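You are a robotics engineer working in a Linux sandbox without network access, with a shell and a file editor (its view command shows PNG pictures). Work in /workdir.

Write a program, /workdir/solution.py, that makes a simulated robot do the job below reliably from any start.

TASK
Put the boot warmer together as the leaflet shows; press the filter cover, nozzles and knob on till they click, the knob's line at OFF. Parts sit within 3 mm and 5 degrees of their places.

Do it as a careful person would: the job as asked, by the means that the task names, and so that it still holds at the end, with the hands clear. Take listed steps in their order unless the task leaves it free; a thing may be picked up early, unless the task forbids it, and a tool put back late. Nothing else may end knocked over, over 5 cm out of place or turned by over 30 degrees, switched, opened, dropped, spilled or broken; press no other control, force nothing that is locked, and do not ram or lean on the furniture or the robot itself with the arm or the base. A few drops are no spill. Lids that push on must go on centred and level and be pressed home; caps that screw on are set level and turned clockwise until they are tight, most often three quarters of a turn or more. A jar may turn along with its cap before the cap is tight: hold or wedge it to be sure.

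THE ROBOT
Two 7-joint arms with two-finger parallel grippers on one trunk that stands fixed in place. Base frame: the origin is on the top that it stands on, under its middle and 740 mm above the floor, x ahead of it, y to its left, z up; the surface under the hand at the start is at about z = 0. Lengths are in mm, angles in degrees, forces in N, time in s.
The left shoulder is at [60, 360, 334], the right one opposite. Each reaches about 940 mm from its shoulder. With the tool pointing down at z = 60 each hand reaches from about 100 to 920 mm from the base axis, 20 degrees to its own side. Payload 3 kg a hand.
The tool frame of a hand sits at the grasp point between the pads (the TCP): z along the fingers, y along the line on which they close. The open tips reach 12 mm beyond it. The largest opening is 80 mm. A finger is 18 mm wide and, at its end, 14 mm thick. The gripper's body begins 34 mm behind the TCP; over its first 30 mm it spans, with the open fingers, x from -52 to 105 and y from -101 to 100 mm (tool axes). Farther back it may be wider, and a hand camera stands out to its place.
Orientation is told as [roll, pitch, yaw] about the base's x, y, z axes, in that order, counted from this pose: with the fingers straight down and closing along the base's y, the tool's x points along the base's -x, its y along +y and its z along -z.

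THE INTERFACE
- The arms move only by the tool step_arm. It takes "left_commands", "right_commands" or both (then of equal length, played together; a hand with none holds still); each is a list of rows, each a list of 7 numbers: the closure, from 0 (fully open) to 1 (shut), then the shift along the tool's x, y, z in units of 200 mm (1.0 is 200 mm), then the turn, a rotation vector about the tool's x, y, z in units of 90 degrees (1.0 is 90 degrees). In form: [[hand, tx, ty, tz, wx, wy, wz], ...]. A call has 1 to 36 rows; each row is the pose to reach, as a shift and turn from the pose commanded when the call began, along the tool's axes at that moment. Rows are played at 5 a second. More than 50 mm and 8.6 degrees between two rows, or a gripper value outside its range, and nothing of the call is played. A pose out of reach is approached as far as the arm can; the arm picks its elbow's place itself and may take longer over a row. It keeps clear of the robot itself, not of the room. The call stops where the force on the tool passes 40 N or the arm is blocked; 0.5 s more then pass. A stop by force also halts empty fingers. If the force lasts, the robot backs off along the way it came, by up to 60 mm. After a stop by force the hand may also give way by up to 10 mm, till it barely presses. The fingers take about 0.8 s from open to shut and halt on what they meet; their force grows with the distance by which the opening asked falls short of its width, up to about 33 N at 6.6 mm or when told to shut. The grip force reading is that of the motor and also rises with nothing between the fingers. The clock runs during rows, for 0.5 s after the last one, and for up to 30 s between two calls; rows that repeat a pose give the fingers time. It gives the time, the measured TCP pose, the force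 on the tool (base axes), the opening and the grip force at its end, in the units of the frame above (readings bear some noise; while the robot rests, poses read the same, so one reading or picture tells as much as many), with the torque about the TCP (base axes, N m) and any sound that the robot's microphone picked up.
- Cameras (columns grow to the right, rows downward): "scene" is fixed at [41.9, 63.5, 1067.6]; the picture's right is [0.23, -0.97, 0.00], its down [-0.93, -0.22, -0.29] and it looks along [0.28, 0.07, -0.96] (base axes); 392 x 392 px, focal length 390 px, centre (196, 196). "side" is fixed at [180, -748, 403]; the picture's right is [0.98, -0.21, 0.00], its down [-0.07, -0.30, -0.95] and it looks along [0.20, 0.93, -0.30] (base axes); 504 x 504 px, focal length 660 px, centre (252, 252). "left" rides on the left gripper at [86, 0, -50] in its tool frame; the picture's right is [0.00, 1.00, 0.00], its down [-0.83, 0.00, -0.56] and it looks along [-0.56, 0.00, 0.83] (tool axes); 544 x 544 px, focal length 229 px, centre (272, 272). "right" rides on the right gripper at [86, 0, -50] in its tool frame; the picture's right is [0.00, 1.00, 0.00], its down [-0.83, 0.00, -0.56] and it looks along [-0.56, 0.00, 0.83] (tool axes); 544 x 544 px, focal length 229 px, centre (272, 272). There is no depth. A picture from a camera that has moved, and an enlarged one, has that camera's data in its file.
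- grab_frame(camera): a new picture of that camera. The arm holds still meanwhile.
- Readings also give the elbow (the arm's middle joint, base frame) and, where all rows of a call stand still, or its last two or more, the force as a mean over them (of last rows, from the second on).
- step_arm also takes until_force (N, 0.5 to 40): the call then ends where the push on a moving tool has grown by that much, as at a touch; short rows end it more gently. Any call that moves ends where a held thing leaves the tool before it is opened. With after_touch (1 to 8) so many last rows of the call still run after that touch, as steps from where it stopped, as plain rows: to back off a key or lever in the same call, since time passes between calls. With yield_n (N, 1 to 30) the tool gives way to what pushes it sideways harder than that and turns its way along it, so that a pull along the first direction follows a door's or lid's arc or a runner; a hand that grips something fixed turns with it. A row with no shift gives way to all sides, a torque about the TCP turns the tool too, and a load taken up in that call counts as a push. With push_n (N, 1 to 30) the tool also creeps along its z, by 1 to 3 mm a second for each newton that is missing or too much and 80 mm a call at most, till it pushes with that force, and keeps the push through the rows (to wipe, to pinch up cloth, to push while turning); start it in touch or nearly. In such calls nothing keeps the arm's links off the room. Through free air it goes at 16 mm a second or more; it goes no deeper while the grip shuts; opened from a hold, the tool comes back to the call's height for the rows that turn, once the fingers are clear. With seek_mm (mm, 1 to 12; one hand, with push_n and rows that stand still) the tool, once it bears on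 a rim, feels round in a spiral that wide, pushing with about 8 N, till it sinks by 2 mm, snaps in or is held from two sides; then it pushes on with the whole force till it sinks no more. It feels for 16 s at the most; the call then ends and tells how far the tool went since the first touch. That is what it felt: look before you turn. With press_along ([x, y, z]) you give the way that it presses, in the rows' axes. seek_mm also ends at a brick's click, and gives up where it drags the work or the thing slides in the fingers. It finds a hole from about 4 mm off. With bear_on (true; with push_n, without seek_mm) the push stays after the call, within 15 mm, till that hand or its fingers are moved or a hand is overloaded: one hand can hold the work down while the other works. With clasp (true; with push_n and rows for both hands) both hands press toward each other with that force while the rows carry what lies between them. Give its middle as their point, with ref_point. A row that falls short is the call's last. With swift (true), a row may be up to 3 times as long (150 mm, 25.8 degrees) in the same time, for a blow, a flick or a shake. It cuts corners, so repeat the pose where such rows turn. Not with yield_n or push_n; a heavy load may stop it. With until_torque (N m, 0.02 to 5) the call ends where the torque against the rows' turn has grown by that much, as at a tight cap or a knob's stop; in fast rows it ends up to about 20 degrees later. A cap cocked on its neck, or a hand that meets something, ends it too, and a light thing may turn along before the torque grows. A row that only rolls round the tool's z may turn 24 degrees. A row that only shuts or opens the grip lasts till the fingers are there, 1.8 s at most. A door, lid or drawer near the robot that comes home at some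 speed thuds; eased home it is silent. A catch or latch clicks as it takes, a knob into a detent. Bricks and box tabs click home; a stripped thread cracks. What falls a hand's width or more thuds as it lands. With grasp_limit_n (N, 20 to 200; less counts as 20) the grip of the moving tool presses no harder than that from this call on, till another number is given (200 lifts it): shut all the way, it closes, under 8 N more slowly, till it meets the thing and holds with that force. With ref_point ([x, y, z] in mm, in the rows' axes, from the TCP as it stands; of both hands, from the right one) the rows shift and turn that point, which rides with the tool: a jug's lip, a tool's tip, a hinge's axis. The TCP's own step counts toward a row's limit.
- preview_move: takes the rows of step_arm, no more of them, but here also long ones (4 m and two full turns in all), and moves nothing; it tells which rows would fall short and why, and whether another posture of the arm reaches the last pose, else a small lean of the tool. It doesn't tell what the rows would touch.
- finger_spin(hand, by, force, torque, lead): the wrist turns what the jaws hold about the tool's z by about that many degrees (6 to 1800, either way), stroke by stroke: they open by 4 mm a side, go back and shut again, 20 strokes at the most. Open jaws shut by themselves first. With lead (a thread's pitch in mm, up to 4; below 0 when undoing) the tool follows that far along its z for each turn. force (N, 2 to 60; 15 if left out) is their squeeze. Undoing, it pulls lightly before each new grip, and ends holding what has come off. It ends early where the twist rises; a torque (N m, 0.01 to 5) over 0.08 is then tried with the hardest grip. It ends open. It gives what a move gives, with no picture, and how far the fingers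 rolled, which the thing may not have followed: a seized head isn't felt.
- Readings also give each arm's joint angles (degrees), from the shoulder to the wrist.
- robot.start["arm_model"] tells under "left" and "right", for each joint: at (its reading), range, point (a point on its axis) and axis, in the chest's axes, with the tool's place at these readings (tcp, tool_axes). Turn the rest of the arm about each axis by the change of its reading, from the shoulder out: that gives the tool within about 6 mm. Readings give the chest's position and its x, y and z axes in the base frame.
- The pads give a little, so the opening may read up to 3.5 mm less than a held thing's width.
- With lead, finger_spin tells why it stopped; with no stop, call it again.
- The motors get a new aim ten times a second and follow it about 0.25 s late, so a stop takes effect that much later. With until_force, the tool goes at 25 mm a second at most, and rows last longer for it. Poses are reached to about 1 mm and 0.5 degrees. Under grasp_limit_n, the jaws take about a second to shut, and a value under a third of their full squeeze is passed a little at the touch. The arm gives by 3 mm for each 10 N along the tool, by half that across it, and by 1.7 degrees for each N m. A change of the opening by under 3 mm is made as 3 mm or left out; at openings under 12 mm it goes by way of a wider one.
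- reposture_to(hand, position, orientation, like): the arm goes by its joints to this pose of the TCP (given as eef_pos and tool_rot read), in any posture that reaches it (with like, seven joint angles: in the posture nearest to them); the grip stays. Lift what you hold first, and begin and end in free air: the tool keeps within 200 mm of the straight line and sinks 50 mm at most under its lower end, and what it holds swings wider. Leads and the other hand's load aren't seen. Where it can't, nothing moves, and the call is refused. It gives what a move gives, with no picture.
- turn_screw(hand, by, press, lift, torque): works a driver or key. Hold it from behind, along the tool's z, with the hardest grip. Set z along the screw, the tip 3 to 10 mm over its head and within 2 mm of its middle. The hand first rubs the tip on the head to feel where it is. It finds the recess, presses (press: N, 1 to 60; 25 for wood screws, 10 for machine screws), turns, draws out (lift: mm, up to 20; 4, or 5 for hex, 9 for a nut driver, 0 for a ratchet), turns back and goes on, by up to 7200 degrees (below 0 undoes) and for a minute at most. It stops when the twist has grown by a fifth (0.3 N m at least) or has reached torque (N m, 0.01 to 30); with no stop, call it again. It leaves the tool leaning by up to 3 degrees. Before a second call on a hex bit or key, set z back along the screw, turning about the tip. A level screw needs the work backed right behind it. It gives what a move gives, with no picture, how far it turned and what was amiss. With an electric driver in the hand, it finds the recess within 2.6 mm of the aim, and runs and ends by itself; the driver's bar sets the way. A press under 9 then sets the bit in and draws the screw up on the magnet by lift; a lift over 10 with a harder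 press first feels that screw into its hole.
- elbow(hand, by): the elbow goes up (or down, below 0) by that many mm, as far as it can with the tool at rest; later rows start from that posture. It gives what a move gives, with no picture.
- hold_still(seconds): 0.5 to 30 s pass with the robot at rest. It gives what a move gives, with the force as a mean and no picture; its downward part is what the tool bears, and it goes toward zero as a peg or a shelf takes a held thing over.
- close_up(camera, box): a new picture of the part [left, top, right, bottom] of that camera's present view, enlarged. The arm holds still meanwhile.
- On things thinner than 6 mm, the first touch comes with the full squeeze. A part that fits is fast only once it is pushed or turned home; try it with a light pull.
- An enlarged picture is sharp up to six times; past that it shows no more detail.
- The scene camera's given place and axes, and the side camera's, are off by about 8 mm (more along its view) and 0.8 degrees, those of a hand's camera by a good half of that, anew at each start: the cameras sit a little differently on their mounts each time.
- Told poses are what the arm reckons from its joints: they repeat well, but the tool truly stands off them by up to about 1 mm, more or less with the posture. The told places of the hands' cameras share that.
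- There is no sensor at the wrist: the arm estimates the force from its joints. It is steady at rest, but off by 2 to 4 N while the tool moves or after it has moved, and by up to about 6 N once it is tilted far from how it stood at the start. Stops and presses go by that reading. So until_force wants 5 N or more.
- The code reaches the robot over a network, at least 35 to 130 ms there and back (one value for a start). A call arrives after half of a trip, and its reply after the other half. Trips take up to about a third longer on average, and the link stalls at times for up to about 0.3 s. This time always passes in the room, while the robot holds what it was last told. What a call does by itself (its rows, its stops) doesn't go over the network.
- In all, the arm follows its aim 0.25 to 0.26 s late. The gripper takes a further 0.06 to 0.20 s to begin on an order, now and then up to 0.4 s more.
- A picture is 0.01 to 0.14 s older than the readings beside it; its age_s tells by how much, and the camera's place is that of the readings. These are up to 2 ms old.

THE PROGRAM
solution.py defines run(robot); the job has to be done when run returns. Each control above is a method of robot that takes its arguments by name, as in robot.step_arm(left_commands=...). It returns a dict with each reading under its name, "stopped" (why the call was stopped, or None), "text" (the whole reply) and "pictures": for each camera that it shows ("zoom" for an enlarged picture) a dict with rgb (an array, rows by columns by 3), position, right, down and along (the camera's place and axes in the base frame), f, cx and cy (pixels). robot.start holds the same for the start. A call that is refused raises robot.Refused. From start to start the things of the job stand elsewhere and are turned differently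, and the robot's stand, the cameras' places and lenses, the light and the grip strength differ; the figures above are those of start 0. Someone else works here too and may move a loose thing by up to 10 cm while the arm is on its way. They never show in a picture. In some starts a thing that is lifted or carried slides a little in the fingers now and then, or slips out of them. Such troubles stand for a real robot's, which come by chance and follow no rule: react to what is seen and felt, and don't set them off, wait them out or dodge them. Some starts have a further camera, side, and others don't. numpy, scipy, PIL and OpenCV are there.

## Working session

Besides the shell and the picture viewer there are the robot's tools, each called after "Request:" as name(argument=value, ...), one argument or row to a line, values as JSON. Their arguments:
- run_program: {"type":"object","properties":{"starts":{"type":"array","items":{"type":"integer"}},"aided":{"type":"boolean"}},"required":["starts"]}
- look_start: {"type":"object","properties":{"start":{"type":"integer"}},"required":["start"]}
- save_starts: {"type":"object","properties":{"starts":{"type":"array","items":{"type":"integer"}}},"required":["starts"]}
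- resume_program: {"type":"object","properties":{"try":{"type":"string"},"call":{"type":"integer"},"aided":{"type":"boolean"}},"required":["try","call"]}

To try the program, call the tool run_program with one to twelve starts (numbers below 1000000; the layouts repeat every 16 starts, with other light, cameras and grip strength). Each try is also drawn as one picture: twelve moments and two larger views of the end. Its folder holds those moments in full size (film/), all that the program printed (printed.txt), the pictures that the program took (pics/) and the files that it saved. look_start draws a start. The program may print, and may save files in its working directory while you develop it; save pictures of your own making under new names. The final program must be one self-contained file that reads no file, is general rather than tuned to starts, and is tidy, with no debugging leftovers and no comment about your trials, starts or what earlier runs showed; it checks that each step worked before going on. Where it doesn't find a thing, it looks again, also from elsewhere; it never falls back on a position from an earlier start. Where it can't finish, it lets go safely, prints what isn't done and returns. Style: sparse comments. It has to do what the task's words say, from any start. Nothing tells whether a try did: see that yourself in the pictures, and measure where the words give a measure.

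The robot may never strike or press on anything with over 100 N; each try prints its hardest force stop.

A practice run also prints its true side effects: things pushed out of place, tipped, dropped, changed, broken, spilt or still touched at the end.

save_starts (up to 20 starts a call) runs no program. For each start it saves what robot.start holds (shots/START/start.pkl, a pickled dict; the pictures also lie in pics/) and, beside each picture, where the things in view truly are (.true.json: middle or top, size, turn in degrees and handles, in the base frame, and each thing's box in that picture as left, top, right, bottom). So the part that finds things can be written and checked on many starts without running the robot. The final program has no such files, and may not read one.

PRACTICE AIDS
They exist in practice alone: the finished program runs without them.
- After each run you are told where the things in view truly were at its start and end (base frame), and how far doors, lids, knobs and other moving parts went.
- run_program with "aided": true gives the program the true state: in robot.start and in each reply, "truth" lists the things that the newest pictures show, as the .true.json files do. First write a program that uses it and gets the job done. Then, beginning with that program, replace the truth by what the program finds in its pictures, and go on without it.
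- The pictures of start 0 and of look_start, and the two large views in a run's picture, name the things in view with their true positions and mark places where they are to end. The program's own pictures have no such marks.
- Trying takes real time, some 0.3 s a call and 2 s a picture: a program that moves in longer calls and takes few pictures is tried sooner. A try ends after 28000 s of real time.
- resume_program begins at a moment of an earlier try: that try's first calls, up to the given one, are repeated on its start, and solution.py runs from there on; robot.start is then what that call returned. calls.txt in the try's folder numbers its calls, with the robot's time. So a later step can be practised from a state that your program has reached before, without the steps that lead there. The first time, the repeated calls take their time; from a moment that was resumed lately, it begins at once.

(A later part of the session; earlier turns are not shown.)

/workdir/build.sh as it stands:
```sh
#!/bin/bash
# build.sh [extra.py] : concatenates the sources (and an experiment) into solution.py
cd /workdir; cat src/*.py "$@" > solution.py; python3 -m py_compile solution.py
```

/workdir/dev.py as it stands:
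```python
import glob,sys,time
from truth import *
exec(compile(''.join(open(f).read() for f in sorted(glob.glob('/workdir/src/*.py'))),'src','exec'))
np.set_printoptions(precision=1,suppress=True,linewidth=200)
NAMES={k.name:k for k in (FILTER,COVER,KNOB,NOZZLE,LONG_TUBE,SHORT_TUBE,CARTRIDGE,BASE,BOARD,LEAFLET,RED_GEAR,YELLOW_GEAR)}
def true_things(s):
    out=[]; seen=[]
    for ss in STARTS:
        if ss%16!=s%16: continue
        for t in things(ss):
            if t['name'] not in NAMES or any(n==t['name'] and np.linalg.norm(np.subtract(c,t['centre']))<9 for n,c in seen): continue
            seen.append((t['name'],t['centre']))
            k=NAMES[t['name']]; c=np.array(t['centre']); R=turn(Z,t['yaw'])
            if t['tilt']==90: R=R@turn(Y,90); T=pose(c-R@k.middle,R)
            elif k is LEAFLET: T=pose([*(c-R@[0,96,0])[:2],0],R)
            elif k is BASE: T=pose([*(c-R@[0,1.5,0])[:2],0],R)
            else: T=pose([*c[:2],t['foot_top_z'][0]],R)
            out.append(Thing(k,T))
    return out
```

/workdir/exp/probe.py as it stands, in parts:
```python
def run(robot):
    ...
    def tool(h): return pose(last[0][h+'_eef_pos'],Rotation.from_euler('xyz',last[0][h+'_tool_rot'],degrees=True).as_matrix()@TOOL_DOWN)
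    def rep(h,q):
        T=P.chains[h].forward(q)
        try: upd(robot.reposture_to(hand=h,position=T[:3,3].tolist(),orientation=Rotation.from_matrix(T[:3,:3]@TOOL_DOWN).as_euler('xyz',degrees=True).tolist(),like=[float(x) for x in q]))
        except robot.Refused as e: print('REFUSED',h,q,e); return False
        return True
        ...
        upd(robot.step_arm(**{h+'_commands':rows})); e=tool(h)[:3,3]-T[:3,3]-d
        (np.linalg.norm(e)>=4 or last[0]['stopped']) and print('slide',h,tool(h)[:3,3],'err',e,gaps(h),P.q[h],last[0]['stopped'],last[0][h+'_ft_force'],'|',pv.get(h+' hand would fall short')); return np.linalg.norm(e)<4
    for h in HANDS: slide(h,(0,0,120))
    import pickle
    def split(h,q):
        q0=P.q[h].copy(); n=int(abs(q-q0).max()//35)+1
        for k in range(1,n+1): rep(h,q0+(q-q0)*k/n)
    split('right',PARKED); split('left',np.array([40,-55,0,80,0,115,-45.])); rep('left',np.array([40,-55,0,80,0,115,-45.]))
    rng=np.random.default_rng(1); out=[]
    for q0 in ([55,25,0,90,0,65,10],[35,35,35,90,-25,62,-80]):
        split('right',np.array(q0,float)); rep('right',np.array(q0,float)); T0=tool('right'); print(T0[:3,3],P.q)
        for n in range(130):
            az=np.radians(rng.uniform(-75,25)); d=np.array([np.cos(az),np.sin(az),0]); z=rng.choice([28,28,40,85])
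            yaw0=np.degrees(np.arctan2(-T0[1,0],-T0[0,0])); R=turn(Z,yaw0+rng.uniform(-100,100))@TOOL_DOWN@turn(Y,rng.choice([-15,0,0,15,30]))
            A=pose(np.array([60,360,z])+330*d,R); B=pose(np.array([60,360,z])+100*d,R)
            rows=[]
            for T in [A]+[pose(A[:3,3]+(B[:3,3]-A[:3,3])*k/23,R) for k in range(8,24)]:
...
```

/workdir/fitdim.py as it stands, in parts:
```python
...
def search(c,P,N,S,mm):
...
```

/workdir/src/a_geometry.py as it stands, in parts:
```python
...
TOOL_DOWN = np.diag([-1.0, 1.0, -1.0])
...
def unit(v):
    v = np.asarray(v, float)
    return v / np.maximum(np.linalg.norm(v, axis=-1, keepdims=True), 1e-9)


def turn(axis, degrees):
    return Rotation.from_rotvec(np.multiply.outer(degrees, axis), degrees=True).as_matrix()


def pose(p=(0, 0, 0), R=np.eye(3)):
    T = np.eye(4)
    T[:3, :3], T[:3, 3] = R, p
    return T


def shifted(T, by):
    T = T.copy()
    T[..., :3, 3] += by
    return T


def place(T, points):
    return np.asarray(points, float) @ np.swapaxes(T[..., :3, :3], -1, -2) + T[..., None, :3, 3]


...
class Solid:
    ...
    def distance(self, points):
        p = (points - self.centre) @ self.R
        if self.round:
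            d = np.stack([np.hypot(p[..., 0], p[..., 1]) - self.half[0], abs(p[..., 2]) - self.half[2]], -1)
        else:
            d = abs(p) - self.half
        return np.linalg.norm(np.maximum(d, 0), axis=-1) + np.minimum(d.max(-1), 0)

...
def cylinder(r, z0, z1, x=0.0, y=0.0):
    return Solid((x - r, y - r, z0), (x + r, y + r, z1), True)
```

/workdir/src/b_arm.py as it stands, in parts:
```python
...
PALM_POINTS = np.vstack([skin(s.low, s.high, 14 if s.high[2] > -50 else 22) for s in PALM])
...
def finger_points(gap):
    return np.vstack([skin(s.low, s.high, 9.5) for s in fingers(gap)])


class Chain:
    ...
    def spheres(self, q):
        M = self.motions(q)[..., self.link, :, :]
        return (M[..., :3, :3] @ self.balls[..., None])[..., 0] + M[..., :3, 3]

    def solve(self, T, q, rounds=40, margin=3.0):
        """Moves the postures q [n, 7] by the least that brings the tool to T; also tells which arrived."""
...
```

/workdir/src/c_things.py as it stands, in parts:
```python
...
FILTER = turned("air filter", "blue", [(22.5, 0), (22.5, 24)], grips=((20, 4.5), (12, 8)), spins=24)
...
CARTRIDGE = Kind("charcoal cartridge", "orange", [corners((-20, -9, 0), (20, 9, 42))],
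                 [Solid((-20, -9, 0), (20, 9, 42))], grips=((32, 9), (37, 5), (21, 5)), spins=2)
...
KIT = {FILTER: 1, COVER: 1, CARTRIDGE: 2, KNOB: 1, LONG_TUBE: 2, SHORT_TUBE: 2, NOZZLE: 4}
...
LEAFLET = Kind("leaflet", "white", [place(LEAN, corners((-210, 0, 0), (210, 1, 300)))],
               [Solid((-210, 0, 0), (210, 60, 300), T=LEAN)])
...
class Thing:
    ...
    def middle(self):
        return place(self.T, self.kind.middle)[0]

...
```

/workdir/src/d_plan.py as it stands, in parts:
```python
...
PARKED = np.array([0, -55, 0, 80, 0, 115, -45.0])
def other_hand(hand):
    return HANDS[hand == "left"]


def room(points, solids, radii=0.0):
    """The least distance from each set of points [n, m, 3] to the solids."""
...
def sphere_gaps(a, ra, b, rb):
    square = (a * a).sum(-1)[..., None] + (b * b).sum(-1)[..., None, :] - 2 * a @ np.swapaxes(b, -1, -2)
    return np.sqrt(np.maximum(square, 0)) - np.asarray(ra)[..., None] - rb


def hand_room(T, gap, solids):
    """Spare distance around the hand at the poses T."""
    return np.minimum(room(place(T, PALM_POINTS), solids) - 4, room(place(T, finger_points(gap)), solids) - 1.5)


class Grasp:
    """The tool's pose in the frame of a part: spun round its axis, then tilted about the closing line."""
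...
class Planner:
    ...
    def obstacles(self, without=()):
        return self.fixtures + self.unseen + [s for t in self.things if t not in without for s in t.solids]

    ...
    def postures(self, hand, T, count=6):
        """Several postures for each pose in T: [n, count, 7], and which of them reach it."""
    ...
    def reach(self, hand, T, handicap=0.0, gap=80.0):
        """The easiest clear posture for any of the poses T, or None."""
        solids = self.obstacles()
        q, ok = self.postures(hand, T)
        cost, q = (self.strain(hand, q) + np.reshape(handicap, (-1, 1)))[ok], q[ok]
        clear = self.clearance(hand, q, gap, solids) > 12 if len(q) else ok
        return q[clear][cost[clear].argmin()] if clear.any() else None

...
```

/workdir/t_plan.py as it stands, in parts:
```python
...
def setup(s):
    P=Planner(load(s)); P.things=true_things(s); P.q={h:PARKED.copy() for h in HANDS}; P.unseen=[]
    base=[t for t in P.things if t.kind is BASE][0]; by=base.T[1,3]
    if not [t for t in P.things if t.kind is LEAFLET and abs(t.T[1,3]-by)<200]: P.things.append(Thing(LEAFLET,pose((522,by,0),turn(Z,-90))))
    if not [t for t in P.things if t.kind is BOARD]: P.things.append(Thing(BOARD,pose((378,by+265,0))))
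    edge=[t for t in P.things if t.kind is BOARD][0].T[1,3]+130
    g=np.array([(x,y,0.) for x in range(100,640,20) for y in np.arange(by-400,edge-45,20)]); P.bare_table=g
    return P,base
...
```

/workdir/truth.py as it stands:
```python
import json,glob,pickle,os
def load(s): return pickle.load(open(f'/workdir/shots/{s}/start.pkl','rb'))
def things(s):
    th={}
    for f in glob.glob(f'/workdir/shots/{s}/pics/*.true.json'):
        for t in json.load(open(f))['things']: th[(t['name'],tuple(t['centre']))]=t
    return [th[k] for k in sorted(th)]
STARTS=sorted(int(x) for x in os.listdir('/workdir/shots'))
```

```bash
cd /workdir; cat > t_probe2.py <<'E'
from dev import *
data=pickle.load(open('probe_data.pkl','rb')); P=Planner(load(9)); c,o=P.chains['right'],P.chains['left']
rows=[]
for q,ql,T,reason,a,b,g in data:
    d=T[:3,3]-(60,360,0); az=np.degrees(np.arctan2(d[1],d[0])); cam=np.degrees(np.arctan2(T[1,0],T[0,0]))
    pts=np.vstack([place(T,PALM_POINTS),place(T,finger_points(80))]); foot=min(s.distance(pts).min() for s in P.fixtures[5:8])
    rows.append((np.hypot(*d[:2]),az,T[2,3],(cam-az+180)%360-180,np.degrees(np.arcsin(T[2,0])),reason[-9:],a,b,g,foot,q))
for r in sorted(rows,key=lambda r:r[0])[:70]: print('r %.0f az %.0f z %.0f camrel %.0f tilt %.0f %s %d %d gap %.0f foot %.0f'%r[:-1],r[-1].round())
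E
python3 t_probe2.py
```

```text
r 129 az -24 z 85 camrel 177 tilt 30 other arm 50 1 gap -4 foot 31 [67. 41.  9. 99. 38. 41. 71.]
r 144 az -56 z 28 camrel -8 tilt -15 ot's body 52 0 gap 39 foot 28 [ 68.  38.  13. 121.   7.  10. -44.]
r 144 az -46 z 40 camrel -41 tilt -15 ot's body 48 0 gap 32 foot -1 [ 75.  37.   6. 119.   1.   9. -16.]
r 144 az -47 z 40 camrel 6 tilt -15 ot's body 52 0 gap 36 foot 30 [ 59.  40.  20. 115.   2.  21. -66.]
r 144 az -73 z 28 camrel 30 tilt -15 ot's body 52 0 gap 42 foot 16 [ 69.  36.  16. 123.  13.  14. -69.]
r 144 az -23 z 28 camrel 5 tilt -15 ot's body 52 0 gap 39 foot 29 [ 45.  56.  36.  95. -22.  39. -77.]
r 145 az -72 z 85 camrel -29 tilt -15 ot's body 52 0 gap 39 foot 20 [ 89.  27.  -3. 130.  -1.   9.   8.]
r 145 az -18 z 40 camrel -27 tilt -15 ot's body 52 0 gap 39 foot 26 [ 56.  49.  22.  99.  -6.  28. -60.]
r 145 az -32 z 85 camrel -10 tilt -15 ot's body 52 0 gap 37 foot 38 [ 56.  38.  23. 109.  -1.  28. -64.]
r 146 az -73 z 40 camrel 12 tilt -15 ot's body 52 0 gap 38 foot 16 [ 64.  35.  19. 127.  -7.   8. -34.]
r 147 az -38 z 85 camrel 20 tilt -15 ot's body 52 0 gap 40 foot 37 [ 40.  44.  39. 107. -18.  38. -77.]
r 153 az -3 z 28 camrel -35 tilt 0 ot's body 34 9 gap 12 foot 16 [ 58.  60.  26.  78. -30.  50. -49.]
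r 154 az -7 z 28 camrel -33 tilt 0 ot's body 34 9 gap 18 foot 21 [ 58.  58.  26.  81. -30.  48. -47.]
r 156 az -44 z 28 camrel -3 tilt 0 ot's body 52 0 gap 36 foot 29 [ 66.  41.  14. 109. -17.  32. -42.]
r 156 az -39 z 85 camrel 169 tilt 15 other arm 50 1 gap 2 foot 17 [ 78.  33.   0. 114.  27.  26. 105.]
r 156 az -55 z 40 camrel -30 tilt 0 ot's body 37 9 gap 36 foot 9 [ 71.  36.  10. 115. -11.  30.  -6.]
r 156 az -53 z 85 camrel 36 tilt 0 ot's body 42 0 gap 29 foot 31 [ 48.  37.  34. 114. -32.  39. -61.]
r 156 az -64 z 85 camrel -37 tilt 0 ot's body 49 9 gap 14 foot 21 [ 59.  31.  24. 119. -22.  34.  19.]
r 157 az -68 z 85 camrel -15 tilt 0 ot's body 38 5 gap 29 foot 36 [ 71.  28.  13. 121. -11.  32.  -6.]
r 157 az -10 z 85 camrel 30 tilt 0 ot's body 38 8 gap 27 foot 35 [  49.   54.   37.   85.  -37.   53. -102.]
r 157 az -56 z 28 camrel 127 tilt 30 ot's body 42 0 gap 47 foot -2 [  53.   42.   22.  115. -113.   13.  -75.]
r 158 az -42 z 28 camrel -133 tilt 15 ot's body 34 9 gap 29 foot 19 [ 71.  42.   6. 104.  16.  40.  58.]
r 158 az -48 z 85 camrel -26 tilt 0 ot's body 49 9 gap 35 foot 34 [ 67.  33.  13. 113. -12.  36. -18.]
r 158 az -4 z 28 camrel -16 tilt 0 ot's body 34 9 gap 19 foot 27 [ 56.  60.  29.  78. -33.  50. -66.]
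r 158 az -47 z 28 camrel 8 tilt 0 ot's body 52 0 gap 38 foot 30 [ 65.  41.  15. 110. -19.  31. -49.]
r 159 az -67 z 85 camrel -5 tilt 0 ot's body 38 5 gap 32 foot 37 [ 55.  31.  28. 120. -25.  34.  -7.]
r 159 az -21 z 28 camrel -22 tilt 0 ot's body 34 9 gap 33 foot 27 [ 63.  49.  16.  94. -19.  40. -48.]
r 159 az -65 z 28 camrel -31 tilt 0 ot's body 37 9 gap 34 foot 6 [ 63.  37.  18. 118. -24.  28.  15.]
r 159 az -31 z 28 camrel 8 tilt 0 ot's body 52 0 gap 39 foot 31 [ 52.  49.  28. 100. -34.  40. -58.]
r 159 az -40 z 28 camrel 47 tilt -15 ot's body 42 0 gap 39 foot 22 [ 40.  53.  39. 102. -26.  43. -98.]
r 159 az -48 z 28 camrel -22 tilt 0 ot's body 52 0 gap 42 foot 24 [ 69.  39.  11. 112. -14.  30. -21.]
r 160 az -49 z 40 camrel 33 tilt 0 ot's body 43 1 gap 37 foot 27 [ 50.  43.  30. 111. -35.  36. -61.]
r 160 az -39 z 40 camrel -10 tilt 0 ot's body 52 0 gap 37 foot 31 [ 54.  44.  25. 106. -29.  37. -34.]
r 160 az -27 z 85 camrel 20 tilt 0 ot's body 52 0 gap 36 foot 38 [ 47.  45.  34.  99. -33.  46. -76.]
r 160 az -59 z 28 camrel 20 tilt 0 ot's body 37 9 gap 39 foot 28 [ 55.  40.  26. 115. -33.  31. -37.]
r 160 az -53 z 28 camrel 7 tilt 0 ot's body 52 0 gap 40 foot 32 [ 55.  41.  25. 113. -31.  32. -33.]
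r 160 az -62 z 28 camrel 10 tilt 0 ot's body 37 9 gap 37 foot 27 [ 57.  39.  24. 116. -31.  30. -25.]
r 160 az -32 z 28 camrel -23 tilt 0 ot's body 52 0 gap 43 foot 28 [ 56.  47.  24. 101. -28.  38. -30.]
r 161 az -26 z 40 camrel -152 tilt 30 ot's body 50 0 gap 36 foot 28 [64. 51.  9. 87. 25. 57. 52.]
r 161 az -53 z 85 camrel 39 tilt 0 ot's body 42 0 gap 30 foot 31 [ 47.  36.  34. 115. -32.  39. -64.]
r 162 az -2 z 28 camrel 37 tilt 0 ot's body 34 9 gap 25 foot 21 [  52.   64.   36.   75.  -41.   54. -118.]
r 164 az -61 z 40 camrel -173 tilt 30 ot's body 50 0 gap 32 foot 27 [ 66.  35.  19. 122.  73.  11.  63.]
r 164 az -46 z 28 camrel -139 tilt 15 ot's body 50 0 gap 36 foot 17 [ 72.  40.   6. 109.  20.  35.  65.]
r 164 az -32 z 28 camrel -49 tilt -15 ot's body 48 0 gap 42 foot 23 [ 60.  43.  16. 112. -16.  13. -14.]
r 165 az -65 z 28 camrel 34 tilt 0 ot's body 37 9 gap 40 foot 29 [ 54.  39.  27. 118. -35.  30. -42.]
r 165 az -57 z 28 camrel -51 tilt -15 ot's body 48 0 gap 40 foot -2 [ 82.  35.  -2. 126. -13.   4.  21.]
r 168 az -10 z 28 camrel 142 tilt 15 ot's body 34 9 gap 14 foot 28 [ 77.  50.  -2.  91.  27.  33. 103.]
r 168 az -45 z 28 camrel -44 tilt 0 ot's body 49 0 gap 30 foot 9 [ 60.  41.  18. 111. -23.  32.   3.]
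r 169 az -50 z 40 camrel -142 tilt 15 ot's body 50 0 gap 35 foot 23 [ 72.  36.   6. 114.  22.  32.  70.]
r 170 az -54 z 28 camrel -126 tilt 15 ot's body 48 0 gap 40 foot 20 [ 71.  38.   7. 113.  19.  34.  60.]
r 170 az -59 z 40 camrel 119 tilt 30 ot's body 42 0 gap 44 foot -4 [  53.   37.   24.  121. -108.   20.  -67.]
r 170 az -12 z 40 camrel 143 tilt 15 ot's body 34 9 gap 16 foot 33 [ 77.  48.  -2.  94.  27.  33. 103.]
r 170 az -32 z 28 camrel 39 tilt 0 ot's body 43 0 gap 37 foot 23 [ 47.  50.  33. 101. -39.  41. -87.]
r 170 az -67 z 85 camrel 118 tilt 30 ot's body 42 0 gap 39 foot 21 [ 51.  29.  31. 127. -95.  26. -68.]
r 173 az -56 z 85 camrel -133 tilt 0 ot's body 48 0 gap 31 foot 25 [ 80.  28.   1. 120.  -0.  32.  90.]
r 174 az -74 z 28 camrel 137 tilt 0 ot's body 43 0 gap 37 foot -4 [  42.   43.   40.  121.  -51.   35. -125.]
r 175 az -43 z 85 camrel 28 tilt 15 ot's body 38 6 gap 9 foot 38 [ 54.  37.  29. 109. -45.  49. -53.]
r 176 az -48 z 85 camrel -58 tilt -15 ot's body 48 0 gap 36 foot 28 [ 79.  28.  -0. 126.  -5.  11.   9.]
r 176 az -53 z 40 camrel -21 tilt 15 ot's body 38 3 gap 10 foot 24 [ 70.  40.  12. 105. -18.  51. -12.]
r 179 az -69 z 40 camrel -54 tilt 0 ot's body 49 1 gap 30 foot -3 [ 77.  31.   6. 124.  -8.  25.  32.]
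r 179 az -66 z 85 camrel 141 tilt 0 ot's body 43 9 gap 32 foot 30 [  35.   38.   47.  122.  -44.   40. -143.]
r 179 az -53 z 28 camrel -50 tilt 0 ot's body 49 0 gap 33 foot 9 [ 62.  38.  17. 117. -21.  29.  17.]
r 179 az -46 z 28 camrel 116 tilt 30 ot's body 42 0 gap 51 foot 20 [  50.   42.   22.  114. -112.   12.  -77.]
r 179 az -34 z 85 camrel -24 tilt 15 other arm 38 7 gap 10 foot 41 [ 58.  43.  25.  95. -32.  60. -25.]
r 179 az -21 z 40 camrel 14 tilt 15 other arm 38 3 gap 10 foot 34 [ 57.  50.  25.  93. -48.  48. -64.]
r 180 az -16 z 85 camrel -52 tilt 0 ot's body 34 9 gap 32 foot 25 [ 64.  44.  14.  92. -13.  46. -30.]
r 180 az -39 z 85 camrel -120 tilt 15 ot's body 48 0 gap 38 foot 30 [ 68.  37.   7. 103.  10.  50.  46.]
r 180 az -59 z 40 camrel 15 tilt 15 ot's body 38 9 gap -2 foot 33 [ 58.  40.  26. 111. -40.  49. -25.]
r 180 az -13 z 28 camrel -142 tilt 0 ot's body 34 9 gap 14 foot 26 [75. 51.  0. 87. -0. 41. 51.]
r 180 az -27 z 28 camrel -19 tilt 15 other arm 38 3 gap 15 foot 30 [ 60.  51.  22.  90. -37.  56. -33.]
```

```bash
cd /workdir; cat > t_probe3.py <<'E'
from dev import *
data=pickle.load(open('probe_data.pkl','rb')); P=Planner(load(9)); c,o=P.chains['right'],P.chains['left']
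ax=o.shoulder[:2]; H=[];rest=[]
for q,ql,T,reason,a,b,g in data:
    pts=place(T,PALM_POINTS); r=np.linalg.norm(pts[:,:2]-ax,axis=1); i=r.argmin()
    B=c.spheres(q)[24:42]; rr=np.linalg.norm(B[:,:2]-ax,axis=1)-c.radii[24:42]; j=rr.argmin()
    if r[i]<108 and 'body' in reason: H.append((tuple(PALM_POINTS[i].round(-1)),round(r[i]),round(pts[i,2])))
    else: rest.append((reason[-9:],j+24,round(rr[j]),round(B[j,2]),round(r[i]),round(np.degrees(np.arctan2(*(B[j,:2]-ax)[::-1]))),int(a),int(b),round(g)))
import collections
d=collections.defaultdict(list)
for k,r,z in H: d[tuple(map(int,k))].append(r)
for k in sorted(d): print(k,sorted(d[k]))
for r in sorted(rest): print(*r,end=' | ')
E
python3 t_probe3.py
```

```text
(-50, -20, -80) [102, 102, 104, 105, 105, 106]
(-50, -20, -40) [97, 101, 102]
(-50, -10, -40) [103, 103]
(-50, 10, -80) [103, 105]
(-50, 20, -80) [100, 101, 101, 101, 102, 105]
(-50, 20, -40) [98, 98, 102, 102]
(-40, -100, -160) [71, 71, 73, 73, 79, 81, 82, 85, 85, 87, 87, 87, 89, 93, 95]
(-40, -100, -100) [93]
(-40, -80, -160) [71, 84, 90, 92]
(-40, -60, -160) [87]
(-40, -40, -160) [90]
(-40, -20, -160) [96]
(-40, 30, -160) [99, 107]
(-40, 50, -160) [104]
(-40, 70, -160) [80, 90, 97]
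(-40, 90, -160) [56, 59, 67, 71, 76, 78, 79, 80, 80, 81, 84, 84, 85, 85, 86, 86, 91]
(-40, 90, -100) [92]
(-30, -100, -100) [94, 95, 97, 98, 100]
(-30, -100, -60) [100, 101]
(-30, 100, -100) [86, 86, 87, 90, 91, 91, 92, 93, 93, 93, 96, 96, 97, 98, 99]
(-30, 100, -80) [101]
(-30, 100, -60) [90, 92, 93, 94, 95, 96, 96, 96, 97, 103]
(-10, -100, -100) [103, 103]
(-10, -100, -80) [100, 101]
(-10, 100, -100) [102, 103, 103]
(-10, 100, -60) [104, 104]
(10, -100, -100) [103]
(10, -100, -80) [102]
(10, 100, -100) [103]
(10, 100, -80) [100]
(20, -100, -30) [91, 92, 94, 96, 96]
(20, 100, -30) [97]
(30, -100, -100) [93, 96, 97, 100, 102, 103]
(30, -100, -60) [99, 100, 101, 101]
(30, 100, -100) [82, 91, 92, 93, 94, 95, 96, 96, 97, 99]
(30, 100, -60) [91, 92, 93, 93, 98]
(40, -100, -160) [82, 85, 87, 91, 95]
(40, 90, -160) [79, 81, 81, 88, 93, 100]
(110, -20, -80) [99, 99, 100, 102]
(110, -20, -50) [96, 97, 97]
(110, 0, -80) [100, 104]
(110, 20, -80) [97, 97, 98, 99, 99, 103]
(110, 20, -50) [91, 92, 96, 97, 98, 98]
ot's body 37 194 228 154 -80 49 0 100 | other arm 34 40 212 103 -34 34 2 -17 | other arm 34 58 235 103 -42 34 2 -2 | other arm 34 58 297 96 -19 34 7 -2 | other arm 34 60 239 85 -37 34 2 0 | other arm 34 64 211 103 -36 34 2 6 | other arm 34 70 292 109 -33 34 3 10 | other arm 34 71 237 123 -6 34 2 11 | other arm 34 74 292 109 -27 34 3 14 | other arm 34 76 314 93 -27 34 7 14 | other arm 34 98 317 57 -46 50 1 -4 | other arm 34 117 300 61 -76 50 1 2 | other arm 38 58 250 95 -15 38 2 -1 | other arm 38 69 274 90 -28 38 3 10 | other arm 38 73 262 87 -18 38 3 15 | other arm 38 74 319 80 -22 38 7 10 | other arm 38 88 319 116 -7 38 8 7 | 
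```

```bash
cd /workdir; cat > t_hard.py <<'E'
from t_plan import *
cases=[(9,FILTER,(217,393)),(10,FILTER,(207,335)),(11,FILTER,(208,295)),(5,FILTER,(186,305)),(13,CARTRIDGE,(203,347)),(1,CARTRIDGE,(198,390))]
for s,kind,xy in cases[int(sys.argv[1])::2]:
    P,base=setup(s)
    part=min([t for t in P.things if t.kind is kind],key=lambda t:np.linalg.norm(t.middle[:2]-xy))
    solids=P.obstacles([t for t in P.things if t.kind in KIT]); body=[cylinder(98,0,190,60,360)]
    print(f'L{s} {kind.name} {xy}')
    h='right'; rows=[]; ch=P.chains[h]; ot=P.chains['left']; H=kind.height
    hb=np.linalg.inv(ch.tool); hs=place(hb,ch.balls[ch.link==7]); hr_=ch.radii[ch.link==7]
    for ov in (8.5,5.5):
      for e in (0,-6,6):
        for tilt in np.arange(-15,46,5):
            gs=[Grasp(kind,(H-ov+3,3),sp,tilt) for sp in (np.arange(0,360,5) if kind.round else (0,90,180,270))]
            T=part.T@np.array([g.T for g in gs]); T=shifted(T,e*unit(T[:,:3,0]*(1,1,0)))
            hr=np.array([hand_room(t[None],g.gap,solids)[0] for t,g in zip(T,gs)]) if not kind.round else hand_room(T,gs[0].gap,solids)
            bd=room(place(T,hs),body,hr_)
            k=np.flatnonzero((hr>-2)&(bd>-3))
            if not len(k): continue
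            q,ok=P.postures(h,T[k],14)
            for i,qq,o in zip(k,q,ok):
                if not o.any(): continue
                qq=qq[o]; b=ch.spheres(qq); mv=(ch.link>=2)&(ch.link<7)
                r1=np.minimum(room(b[:,mv],solids,ch.radii[mv])-6,room(b[:,mv],body,ch.radii[mv])+20)
                best=None
                for q1 in (0,40,90,130,160):
                    r2=sphere_gaps(b[:,mv],ch.radii[mv],ot.spheres(PARKED+np.eye(7)[0]*q1),ot.radii).min((1,2))-14
                    tot=np.minimum(r1,r2); j=tot.argmax()
                    if best is None or tot[j]>best[0]+1: best=(tot[j],q1,r1[j],r2[j],qq[j])
                rows.append((min(best[0],hr[i]+1,bd[i]),f"ov {ov} e {e} tilt {tilt} sp{gs[i].spin} hand {hr[i]:.0f} body {bd[i]:.0f} room {best[2]:.0f} other {best[3]:.0f} q1 {best[1]} q{best[4].round()}",e,ov))
    rows.sort(reverse=True)
    for r in rows[:4]+[r for r in rows if r[2]==0][:2]+[r for r in rows if r[3]==8.5][:1]: print('    ',r[1])
E
export OMP_NUM_THREADS=1; (python3 t_hard.py 0 > /tmp/w0.txt &  python3 t_hard.py 1 > /tmp/w1.txt; wait); cat /tmp/w0.txt /tmp/w1.txt
```

```text
L9 air filter (217, 393)
     ov 5.5 e 6 tilt 0 sp15 hand -0 body 1 room 16 other -18 q1 40 q[  53.   77.   47.   56.  -52.   65. -109.]
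     ov 8.5 e 6 tilt 5 sp335 hand -1 body -0 room 8 other -28 q1 40 q[ 56.  75.  43.  57. -52.  65. -67.]
     ov 8.5 e 6 tilt 5 sp340 hand -1 body -2 room 7 other -28 q1 40 q[ 57.  73.  40.  58. -49.  63. -72.]
     ov 5.5 e 6 tilt 5 sp340 hand 2 body -2 room 10 other -29 q1 40 q[ 57.  73.  40.  58. -49.  63. -73.]
     ov 8.5 e 6 tilt 5 sp335 hand -1 body -0 room 8 other -28 q1 40 q[ 56.  75.  43.  57. -52.  65. -67.]
L11 air filter (208, 295)
     ov 5.5 e 6 tilt 5 sp245 hand 3 body 1 room 27 other 22 q1 40 q[ 39.  61.  47.  93. -60.  53. -72.]
     ov 8.5 e 6 tilt 5 sp245 hand -0 body 1 room 26 other 22 q1 40 q[ 54.  51.  26.  95. -39.  42. -82.]
     ov 5.5 e 6 tilt 5 sp195 hand -1 body -0 room 27 other 22 q1 40 q[ 52.  53.  30.  93. -39.  49. -33.]
     ov 8.5 e 6 tilt 5 sp240 hand -0 body -1 room 26 other 22 q1 40 q[ 51.  52.  30.  95. -42.  44. -75.]
     ov 5.5 e 0 tilt 0 sp185 hand -0 body -2 room 34 other 33 q1 40 q[ 46.  54.  35.  94. -41.  45. -22.]
     ov 8.5 e 6 tilt 5 sp245 hand -0 body 1 room 26 other 22 q1 40 q[ 54.  51.  26.  95. -39.  42. -82.]
L13 charcoal cartridge (203, 347)
     ov 5.5 e 0 tilt 45 sp180 hand 2 body 8 room 34 other 67 q1 0 q[66. 54.  6. 84. 55. 51. 58.]
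     ov 5.5 e 6 tilt 45 sp180 hand 3 body 3 room 34 other 61 q1 0 q[55. 56. 20. 85. 42. 45. 63.]
     ov 5.5 e -6 tilt 40 sp180 hand 1 body 4 room 43 other 53 q1 0 q[60. 54. 14. 86. 42. 45. 65.]
     ov 5.5 e 6 tilt -15 sp0 hand 0 body 4 room 54 other 52 q1 40 q[ 37.  67.  50.  84. -42.  48. -59.]
     ov 5.5 e 0 tilt 45 sp180 hand 2 body 8 room 34 other 67 q1 0 q[66. 54.  6. 84. 55. 51. 58.]
     ov 8.5 e 0 tilt 45 sp180 hand -1 body 8 room 31 other 67 q1 0 q[69. 54.  2. 83. 59. 53. 56.]
     ov 8.5 e 6 tilt 45 sp180 hand 0 body 3 room 31 other 61 q1 0 q[59. 55. 15. 84. 47. 47. 61.]
L10 air filter (207, 335)
L5 air filter (186, 305)
L1 charcoal cartridge (198, 390)
```

```bash
cd /workdir; python3 - <<'E'
s=open('exp/probe.py').read()
a=s.index("    rng=np.random")
s=s[:a]+'''    rng=np.random.default_rng(1); out=[]; P.unseen=[]; P.things=[Thing(LEAFLET,pose((523,340,0),turn(Z,-90)))]
    jobs=[('right',(0,0),(300,30,300),180,0,(-30,60),(-15,0,15),(20,28,85),60),('right',(0,0),(300,30,300),0,40,(-30,60),(30,45,60),(20,28,85,150),60),
          ('right',(60,360),(300,200,300),-30,45,(-60,0),(30,45,60,75,90),(28,40,85,145),70),('left',(60,360),(370,380,300),0,45,(-50,70),(30,45,60,75,90),(28,40,85,145),110),
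          ('left',(0,0),(300,100,300),30,40,(0,60),(30,45,60),(20,28,85),40)]
    for h,c,p,yaw0,t0,azs,tilts,zs,N in jobs:
        o=other_hand(h); split(o,PARKED+np.eye(7)[0]*(40 if o=='left' else 0))
        q0=P.reach(h,pose(p,turn(Z,yaw0)@TOOL_DOWN@turn(Y,t0))[None].repeat(4,0))
        if q0 is None: print('no',h,p); continue
        split(h,q0); rep(h,q0); T0=tool(h); print(T0[:3,3],P.q)
        for n in range(N):
            azd=rng.uniform(*azs); az=np.radians(azd); d=np.array([np.cos(az),np.sin(az),0]); z=rng.choice(zs)
            R=turn(Z,azd+rng.uniform(-35,35) if t0 else yaw0+rng.uniform(-100,100))@TOOL_DOWN@turn(Y,rng.choice(tilts))
            A=pose(np.array([*c,z])+250*d,R); B=pose(np.array([*c,z])+40*d,R); rows=[]; D=np.linalg.inv(T0)@A
            for k in range(1,11): rows.append([0.,*map(float,D[:3,3]/2000*k),*map(float,Rotation.from_matrix(D[:3,:3]).as_rotvec(degrees=True)/900*k)])
            for T in [pose(A[:3,3]+(B[:3,3]-A[:3,3])*k/21,R) for k in range(1,22)]:
                D=np.linalg.inv(T0)@T; rows.append([0.,*map(float,D[:3,3]/200),*map(float,Rotation.from_matrix(D[:3,:3]).as_rotvec(degrees=True)/90)])
            pv=robot.preview_move(**{h+'_commands':rows}); out.append((h,c,dict(P.q),T0,A,B,pv.get(h+' hand would fall short')))
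    pickle.dump(out,open('probe.pkl','wb'))
'''
open('exp/probe2.py','w').write(s)
E
./build.sh exp/probe2.py
cat > t_probe4.py <<'E'
from dev import *
import re,collections
out=pickle.load(open(sys.argv[1]+'/probe.pkl','rb')); P=Planner(load(9))
data=[]; why=collections.Counter(); by=collections.defaultdict(list)
for h,cen,q,T0,A,B,txt in out:
    c,o=P.chains[h],P.chains[other_hand(h)]
    m=txt and re.search(r'\(row (\d+): ([^;]*); short by ([\d.]+) mm and ([\d.]+)',txt)
    if not m: why[h,cen,'none']+=1; continue
    k,reason,short=int(m[1]),m[2],float(m[3]); why[h,cen,reason,k<=10]+=1
    if k<=10: continue
    d=unit(B[:3,3]-A[:3,3]); stop=pose(A[:3,3]+d*(10*(k-10)-short),A[:3,:3])
    qq=q[h][None]
    for Ta,Tb in((T0,A),(A,stop)):
        rv=Rotation.from_matrix(Ta[:3,:3].T@Tb[:3,:3]).as_rotvec()
        for f in np.linspace(0,1,16)[1:]:
            qq,ok=c.solve(pose(Ta[:3,3]+f*(Tb[:3,3]-Ta[:3,3]),Ta[:3,:3]@Rotation.from_rotvec(rv*f).as_matrix()),qq,margin=0)
    S=c.spheres(qq[0])[24:]; rr=np.linalg.norm(S[:,:2]-cen,axis=1)-c.radii[24:]; j=rr.argmin(); r=np.linalg.norm(stop[:2,3]-cen)
    tilt=round(np.degrees(np.arcsin(np.clip(stop[2,0],-1,1))))
    if 'meet' in reason: by[h,cen,reason[-10:],int(j+24)].append(f'{rr[j]:.0f}@{S[j,2]:.0f}(r{r:.0f}t{tilt})')
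    else: by[h,cen,reason[-20:],-1].append(f'r{r:.0f}t{tilt}z{stop[2,3]:.0f}q4:{qq[0,3]:.0f}')
for k in why: print(k,why[k])
for k in sorted(by): print(k,' '.join(sorted(by[k],key=lambda s:(len(s.split("@")[0]),s))))
E
```

```text
(no output)
```

Request:
run_program(
  starts=[9],
)

```text
start 9: the program ran to its end; ended at 93 s after 379 calls; force stops 0; side effects: none; picture: runs/015_start9/film.png
truly, at the start (base frame, mm): warmer base middle [359.0, 315.0, 43.0], turned -90.0 degrees; long tube middle [475.0, 510.0, 80.0], turned -103.0 degrees; long tube middle [188.0, 483.0, 80.0], turned 74.0 degrees; short tube middle [156.0, 591.0, 50.0], turned 18.0 degrees; short tube middle [225.0, 541.0, 16.0], turned 89.0 degrees; charcoal cartridge middle [596.0, 628.0, 21.0], turned 167.0 degrees; charcoal cartridge middle [489.0, 675.0, 21.0], turned -24.0 degrees; air filter middle [217.0, 393.0, 12.0], turned -170.0 degrees; nozzle middle [367.0, 86.0, 21.0], turned -14.0 degrees; nozzle middle [416.0, -23.0, 21.0], turned -176.0 degrees; nozzle middle [459.0, 98.0, 21.0], turned -124.0 degrees; nozzle middle [531.0, 66.0, 21.0], turned -168.0 degrees; filter cover middle [184.0, 258.0, 14.0], turned -123.0 degrees; timer knob middle [157.0, 140.0, 10.0], turned -108.0 degrees; leaflet middle [619.0, 340.0, 133.0], turned -89.0 degrees; small gear middle [358.0, -123.0, 10.0], turned -79.0 degrees
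truly, at the end (base frame, mm): warmer base middle [359.0, 315.0, 43.0], turned -90.0 degrees; long tube middle [475.0, 510.0, 80.0], turned -103.0 degrees; long tube middle [188.0, 483.0, 80.0], turned 74.0 degrees; short tube middle [156.0, 591.0, 50.0], turned 18.0 degrees; short tube middle [225.0, 541.0, 16.0], turned 89.0 degrees; charcoal cartridge middle [596.0, 628.0, 21.0], turned 167.0 degrees; charcoal cartridge middle [489.0, 675.0, 21.0], turned -24.0 degrees; air filter middle [217.0, 393.0, 12.0], turned -170.0 degrees; nozzle middle [367.0, 86.0, 21.0], turned -14.0 degrees; nozzle middle [416.0, -23.0, 21.0], turned -176.0 degrees; nozzle middle [459.0, 98.0, 21.0], turned -124.0 degrees; nozzle middle [531.0, 66.0, 21.0], turned -168.0 degrees; filter cover middle [184.0, 258.0, 14.0], turned -123.0 degrees; timer knob middle [157.0, 140.0, 10.0], turned -108.0 degrees; small gear middle [273.0, -123.0, 10.0], turned -90.0 degrees; small gear middle [358.0, -123.0, 10.0], turned -79.0 degrees
[300.  30. 300.] {'left': array([ 40., -55.,  -0.,  80.,   0., 115., -45.]), 'right': array([  58.,  -13.,   -0.,  138.,    0.,   55., -122.])}
[300.  30. 300.] {'left': array([ 40., -55.,  -0.,  80.,   0., 115., -45.]), 'right': array([ 45.,   3.,   1., 120.,  28.,  87.,  37.])}
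[300. 200. 300.] {'left': array([ 40., -55.,  -0.,  80.,   0., 115., -45.]), 'right': array([ 49.,  15.,   6., 108.,  47.,  69.,  63.])}
[370. 380. 300.] {'left': array([ -1.,  -9.,  -1., 134.,  -2., 100.,  -2.]), 'right': array([  0., -55.,   0.,  80.,  -0., 115., -45.])}
[300. 100. 300.] {'left': array([ 26., -20.,   4., 146.,  35.,  80.,  44.]), 'right': array([  0., -55.,   0.,  80.,  -0., 115., -45.])}
```

```bash
cd /workdir; python3 t_probe4.py runs/015_start9
```

```text
('right', (0, 0), "the arm would meet the robot's body", False) 95
('right', (0, 0), "the arm would meet the robot's body", True) 12
('right', (0, 0), 'joint 4, 7 at its end (1 is at the shoulder)', True) 1
('right', (0, 0), 'none') 11
('right', (0, 0), 'the arm would meet the other arm', True) 1
('right', (60, 360), 'the arm would meet the other arm', False) 2
('right', (60, 360), 'the arm is stretched', True) 7
('right', (60, 360), "the arm would meet the robot's body", False) 61
('left', (60, 360), "the arm would meet the robot's body", False) 97
('left', (60, 360), 'joint 4 at its end (1 is at the shoulder)', False) 11
('left', (60, 360), 'joint 2, 4 at its end (1 is at the shoulder)', False) 2
('left', (0, 0), "the arm would meet the robot's body", False) 22
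('left', (0, 0), 'joint 4 at its end (1 is at the shoulder)', True) 10
('left', (0, 0), "the arm would meet the robot's body", True) 3
('left', (0, 0), 'none') 5
('left', (0, 0), "bot's body", 50) 2@129(r74t30) 3@121(r76t30) 4@129(r75t30) 4@129(r76t30) 4@138(r49t45) 5@130(r49t45) 6@138(r51t45) 8@130(r52t45) -5@186(r64t30) 11@121(r69t30) 11@130(r55t45) 11@138(r56t45) 11@195(r52t45) 18@130(r61t45) 20@138(r64t45) 32@131(r48t60) 32@138(r74t45) 35@131(r51t60) 38@131(r54t60) 44@139(r60t60)
('left', (0, 0), "bot's body", 53) 48@33(r64t60)
('left', (0, 0), "bot's body", 54) 51@33(r79t60)
('left', (60, 360), ' is at the shoulder)', -1) r130t45z85q4:174 r166t30z28q4:174 r166t30z28q4:174 r168t30z28q4:174 r168t30z28q4:174 r168t30z28q4:174 r169t30z28q4:174 r176t30z40q4:174 r177t30z40q4:174 r139t45z145q4:174 r141t45z145q4:174 r142t30z145q4:174 r146t30z145q4:174
('left', (60, 360), "bot's body", 24) 4@609(r160t30) 7@608(r110t45) 35@600(r166t30) 36@600(r120t45) 37@599(r130t45) 92@588(r111t60) 95@588(r115t60)
('left', (60, 360), "bot's body", 30) 79@404(r150t30)
('left', (60, 360), "bot's body", 50) 86@138(r131t45) 86@150(r131t45) 87@138(r131t45) 87@198(r110t45) 88@150(r129t45) 90@138(r134t45) 91@138(r136t45) 91@150(r136t45) 94@138(r139t45) 94@150(r138t45) 95@138(r139t45) 95@138(r139t45) 95@150(r138t45) 96@138(r139t45) 96@150(r139t45) 97@150(r139t45) 102@129(r154t30) 115@143(r155t30) 119@143(r158t30)
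('left', (60, 360), "bot's body", 53) 88@33(r123t60) 90@85(r102t90) 92@28(r112t90) 92@40(r113t90) 93@145(r125t90) 93@145(r130t90) 93@28(r110t90) 94@145(r109t90) 94@85(r130t90) 95@148(r121t75) 95@45(r125t60) 95@85(r117t90) 96@40(r111t90) 96@85(r125t90) 97@40(r121t90) 97@40(r132t90) 98@28(r121t90) 98@28(r122t90) 98@85(r115t90) 99@145(r115t90) 99@148(r119t75) 99@31(r117t75) 99@40(r132t90) 99@45(r122t60) 99@90(r136t60) 100@148(r125t75) 100@150(r129t60) 100@43(r119t75) 100@45(r119t60) 100@88(r131t75) 100@90(r119t60) 101@148(r124t75) 101@150(r134t60) 101@88(r120t75) 102@45(r135t60) 103@148(r139t75)
('left', (60, 360), "bot's body", 54) 84@33(r110t60) 87@145(r104t90) 87@88(r115t75) 88@150(r111t60) 88@28(r121t90) 88@33(r116t60) 89@145(r124t90) 89@145(r125t90) 90@43(r121t75) 90@88(r126t75) 92@145(r125t90) 92@31(r110t75) 92@33(r115t60) 93@33(r116t60) 93@88(r108t75) 94@40(r122t90) 95@148(r125t75) 95@150(r127t60) 96@148(r114t75) 96@31(r133t75) 96@88(r120t75) 97@43(r126t75) 97@45(r130t60) 97@85(r122t90) 98@148(r120t75) 98@150(r127t60) 98@85(r125t90) 98@85(r131t90) 99@145(r129t90) 99@40(r135t90) 99@88(r118t75) 99@90(r130t60) 99@90(r138t60) 100@88(r124t75)
('right', (0, 0), "bot's body", 30) -4@456(r54t30) -10@392(r53t30) -33@326(r80t-15) -35@312(r138t0)
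('right', (0, 0), "bot's body", 32) -9@241(r75t-15)
('right', (0, 0), "bot's body", 33) 1@238(r122t-15) 2@225(r155t-15) -0@292(r72t0) -3@240(r133t-15) -36@310(r54t-15) -37@310(r52t-15)
('right', (0, 0), "bot's body", 34) 6@240(r123t15) 8@231(r131t15) -2@313(r94t-15) -5@305(r115t-15) 13@253(r132t-15) 19@235(r88t0) 23@227(r85t0) -10@227(r82t0) -10@235(r90t0) -10@256(r105t-15) -16@227(r89t0) -16@235(r95t0) -21@235(r98t0) -25@238(r140t15) -27@302(r118t15) -31@235(r120t0) -31@316(r60t-15) -34@258(r77t-15) -34@292(r110t0) -34@316(r60t-15) -40@251(r75t-15) -40@312(r79t-15) -41@314(r60t-15) -42@313(r74t-15) -45@313(r69t-15)
('right', (0, 0), "bot's body", 37) 1@292(r55t0) -2@292(r52t0) -7@285(r80t15)
('right', (0, 0), "bot's body", 38) 0@262(r102t15) -3@262(r106t15) -17@319(r81t15)
('right', (0, 0), "bot's body", 42) 3@153(r105t0) 22@88(r134t0) 23@96(r134t0) 25@96(r134t0)
('right', (0, 0), "bot's body", 43) 8@146(r121t15) 22@138(r140t15)
('right', (0, 0), "bot's body", 48) 5@153(r113t0) -1@153(r81t0)
('right', (0, 0), "bot's body", 49) 1@146(r89t15) -17@203(r81t15) -22@203(r77t15)
('right', (0, 0), "bot's body", 50) 3@129(r75t30) 3@129(r75t30) 4@129(r75t30) 5@130(r50t45) 5@138(r50t45) 6@129(r71t30) 6@130(r51t45) 6@138(r51t45) 6@138(r51t45) 6@195(r48t45) 7@138(r52t45) 8@121(r72t30) 8@121(r74t30) 8@121(r76t30) 8@129(r72t30) 9@138(r54t45) 9@195(r51t45) -4@186(r62t30) -4@251(r51t30) 10@121(r69t30) 12@138(r57t45) 14@129(r74t30) 15@121(r71t30) 15@195(r56t45) 15@195(r56t45) 18@129(r76t30) 29@130(r70t45) 31@131(r47t60) 34@138(r76t45) 38@138(r79t45) -16@251(r49t30) -26@251(r47t30)
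('right', (0, 0), "bot's body", 52) 3@147(r67t0) 5@147(r65t0) 17@90(r85t0) 23@82(r87t0)
('right', (0, 0), "bot's body", 53) 27@90(r45t60) 27@90(r45t60) 30@90(r60t60) 49@33(r67t60) 50@33(r70t60) 51@33(r84t60)
('right', (60, 360), ' other arm', 50) 59@186(r130t30) 62@186(r129t30)
('right', (60, 360), "bot's body", 50) 69@195(r114t45) 70@255(r115t45) 75@255(r120t45) 76@246(r138t30) 78@255(r122t45) 80@255(r124t45) 81@255(r125t45) 85@195(r129t45) 89@195(r132t45) 92@141(r165t30) 93@150(r138t45) 93@255(r136t45) 94@138(r139t45) 94@138(r139t45) 94@150(r139t45) 94@150(r139t45) 95@139(r111t60) 96@129(r166t30) 96@139(r112t60) 96@150(r140t45) 96@195(r138t45) 97@129(r165t30) 97@141(r161t30) 98@138(r140t45) 98@138(r141t45) 99@151(r115t60) 100@151(r116t60) 102@255(r143t45)
('right', (60, 360), "bot's body", 53) 97@33(r123t60) 100@145(r126t90) 100@148(r116t75) 100@28(r123t90) 100@28(r129t90) 100@40(r121t90) 100@85(r125t90) 101@148(r116t75) 101@148(r121t75) 101@150(r125t60) 101@45(r125t60) 101@85(r119t90) 101@85(r131t90) 101@88(r117t75) 101@90(r119t60) 102@150(r124t60) 102@150(r134t60) 102@31(r119t75) 102@40(r137t90) 102@90(r130t60) 103@31(r134t75) 103@40(r140t90) 103@45(r119t60) 103@88(r139t75)
('right', (60, 360), "bot's body", 54) 96@33(r122t60) 98@148(r113t75) 98@40(r116t90) 99@148(r112t75) 100@145(r124t90) 100@45(r132t60) 101@85(r137t90) 102@43(r129t75) 103@28(r138t90)
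```

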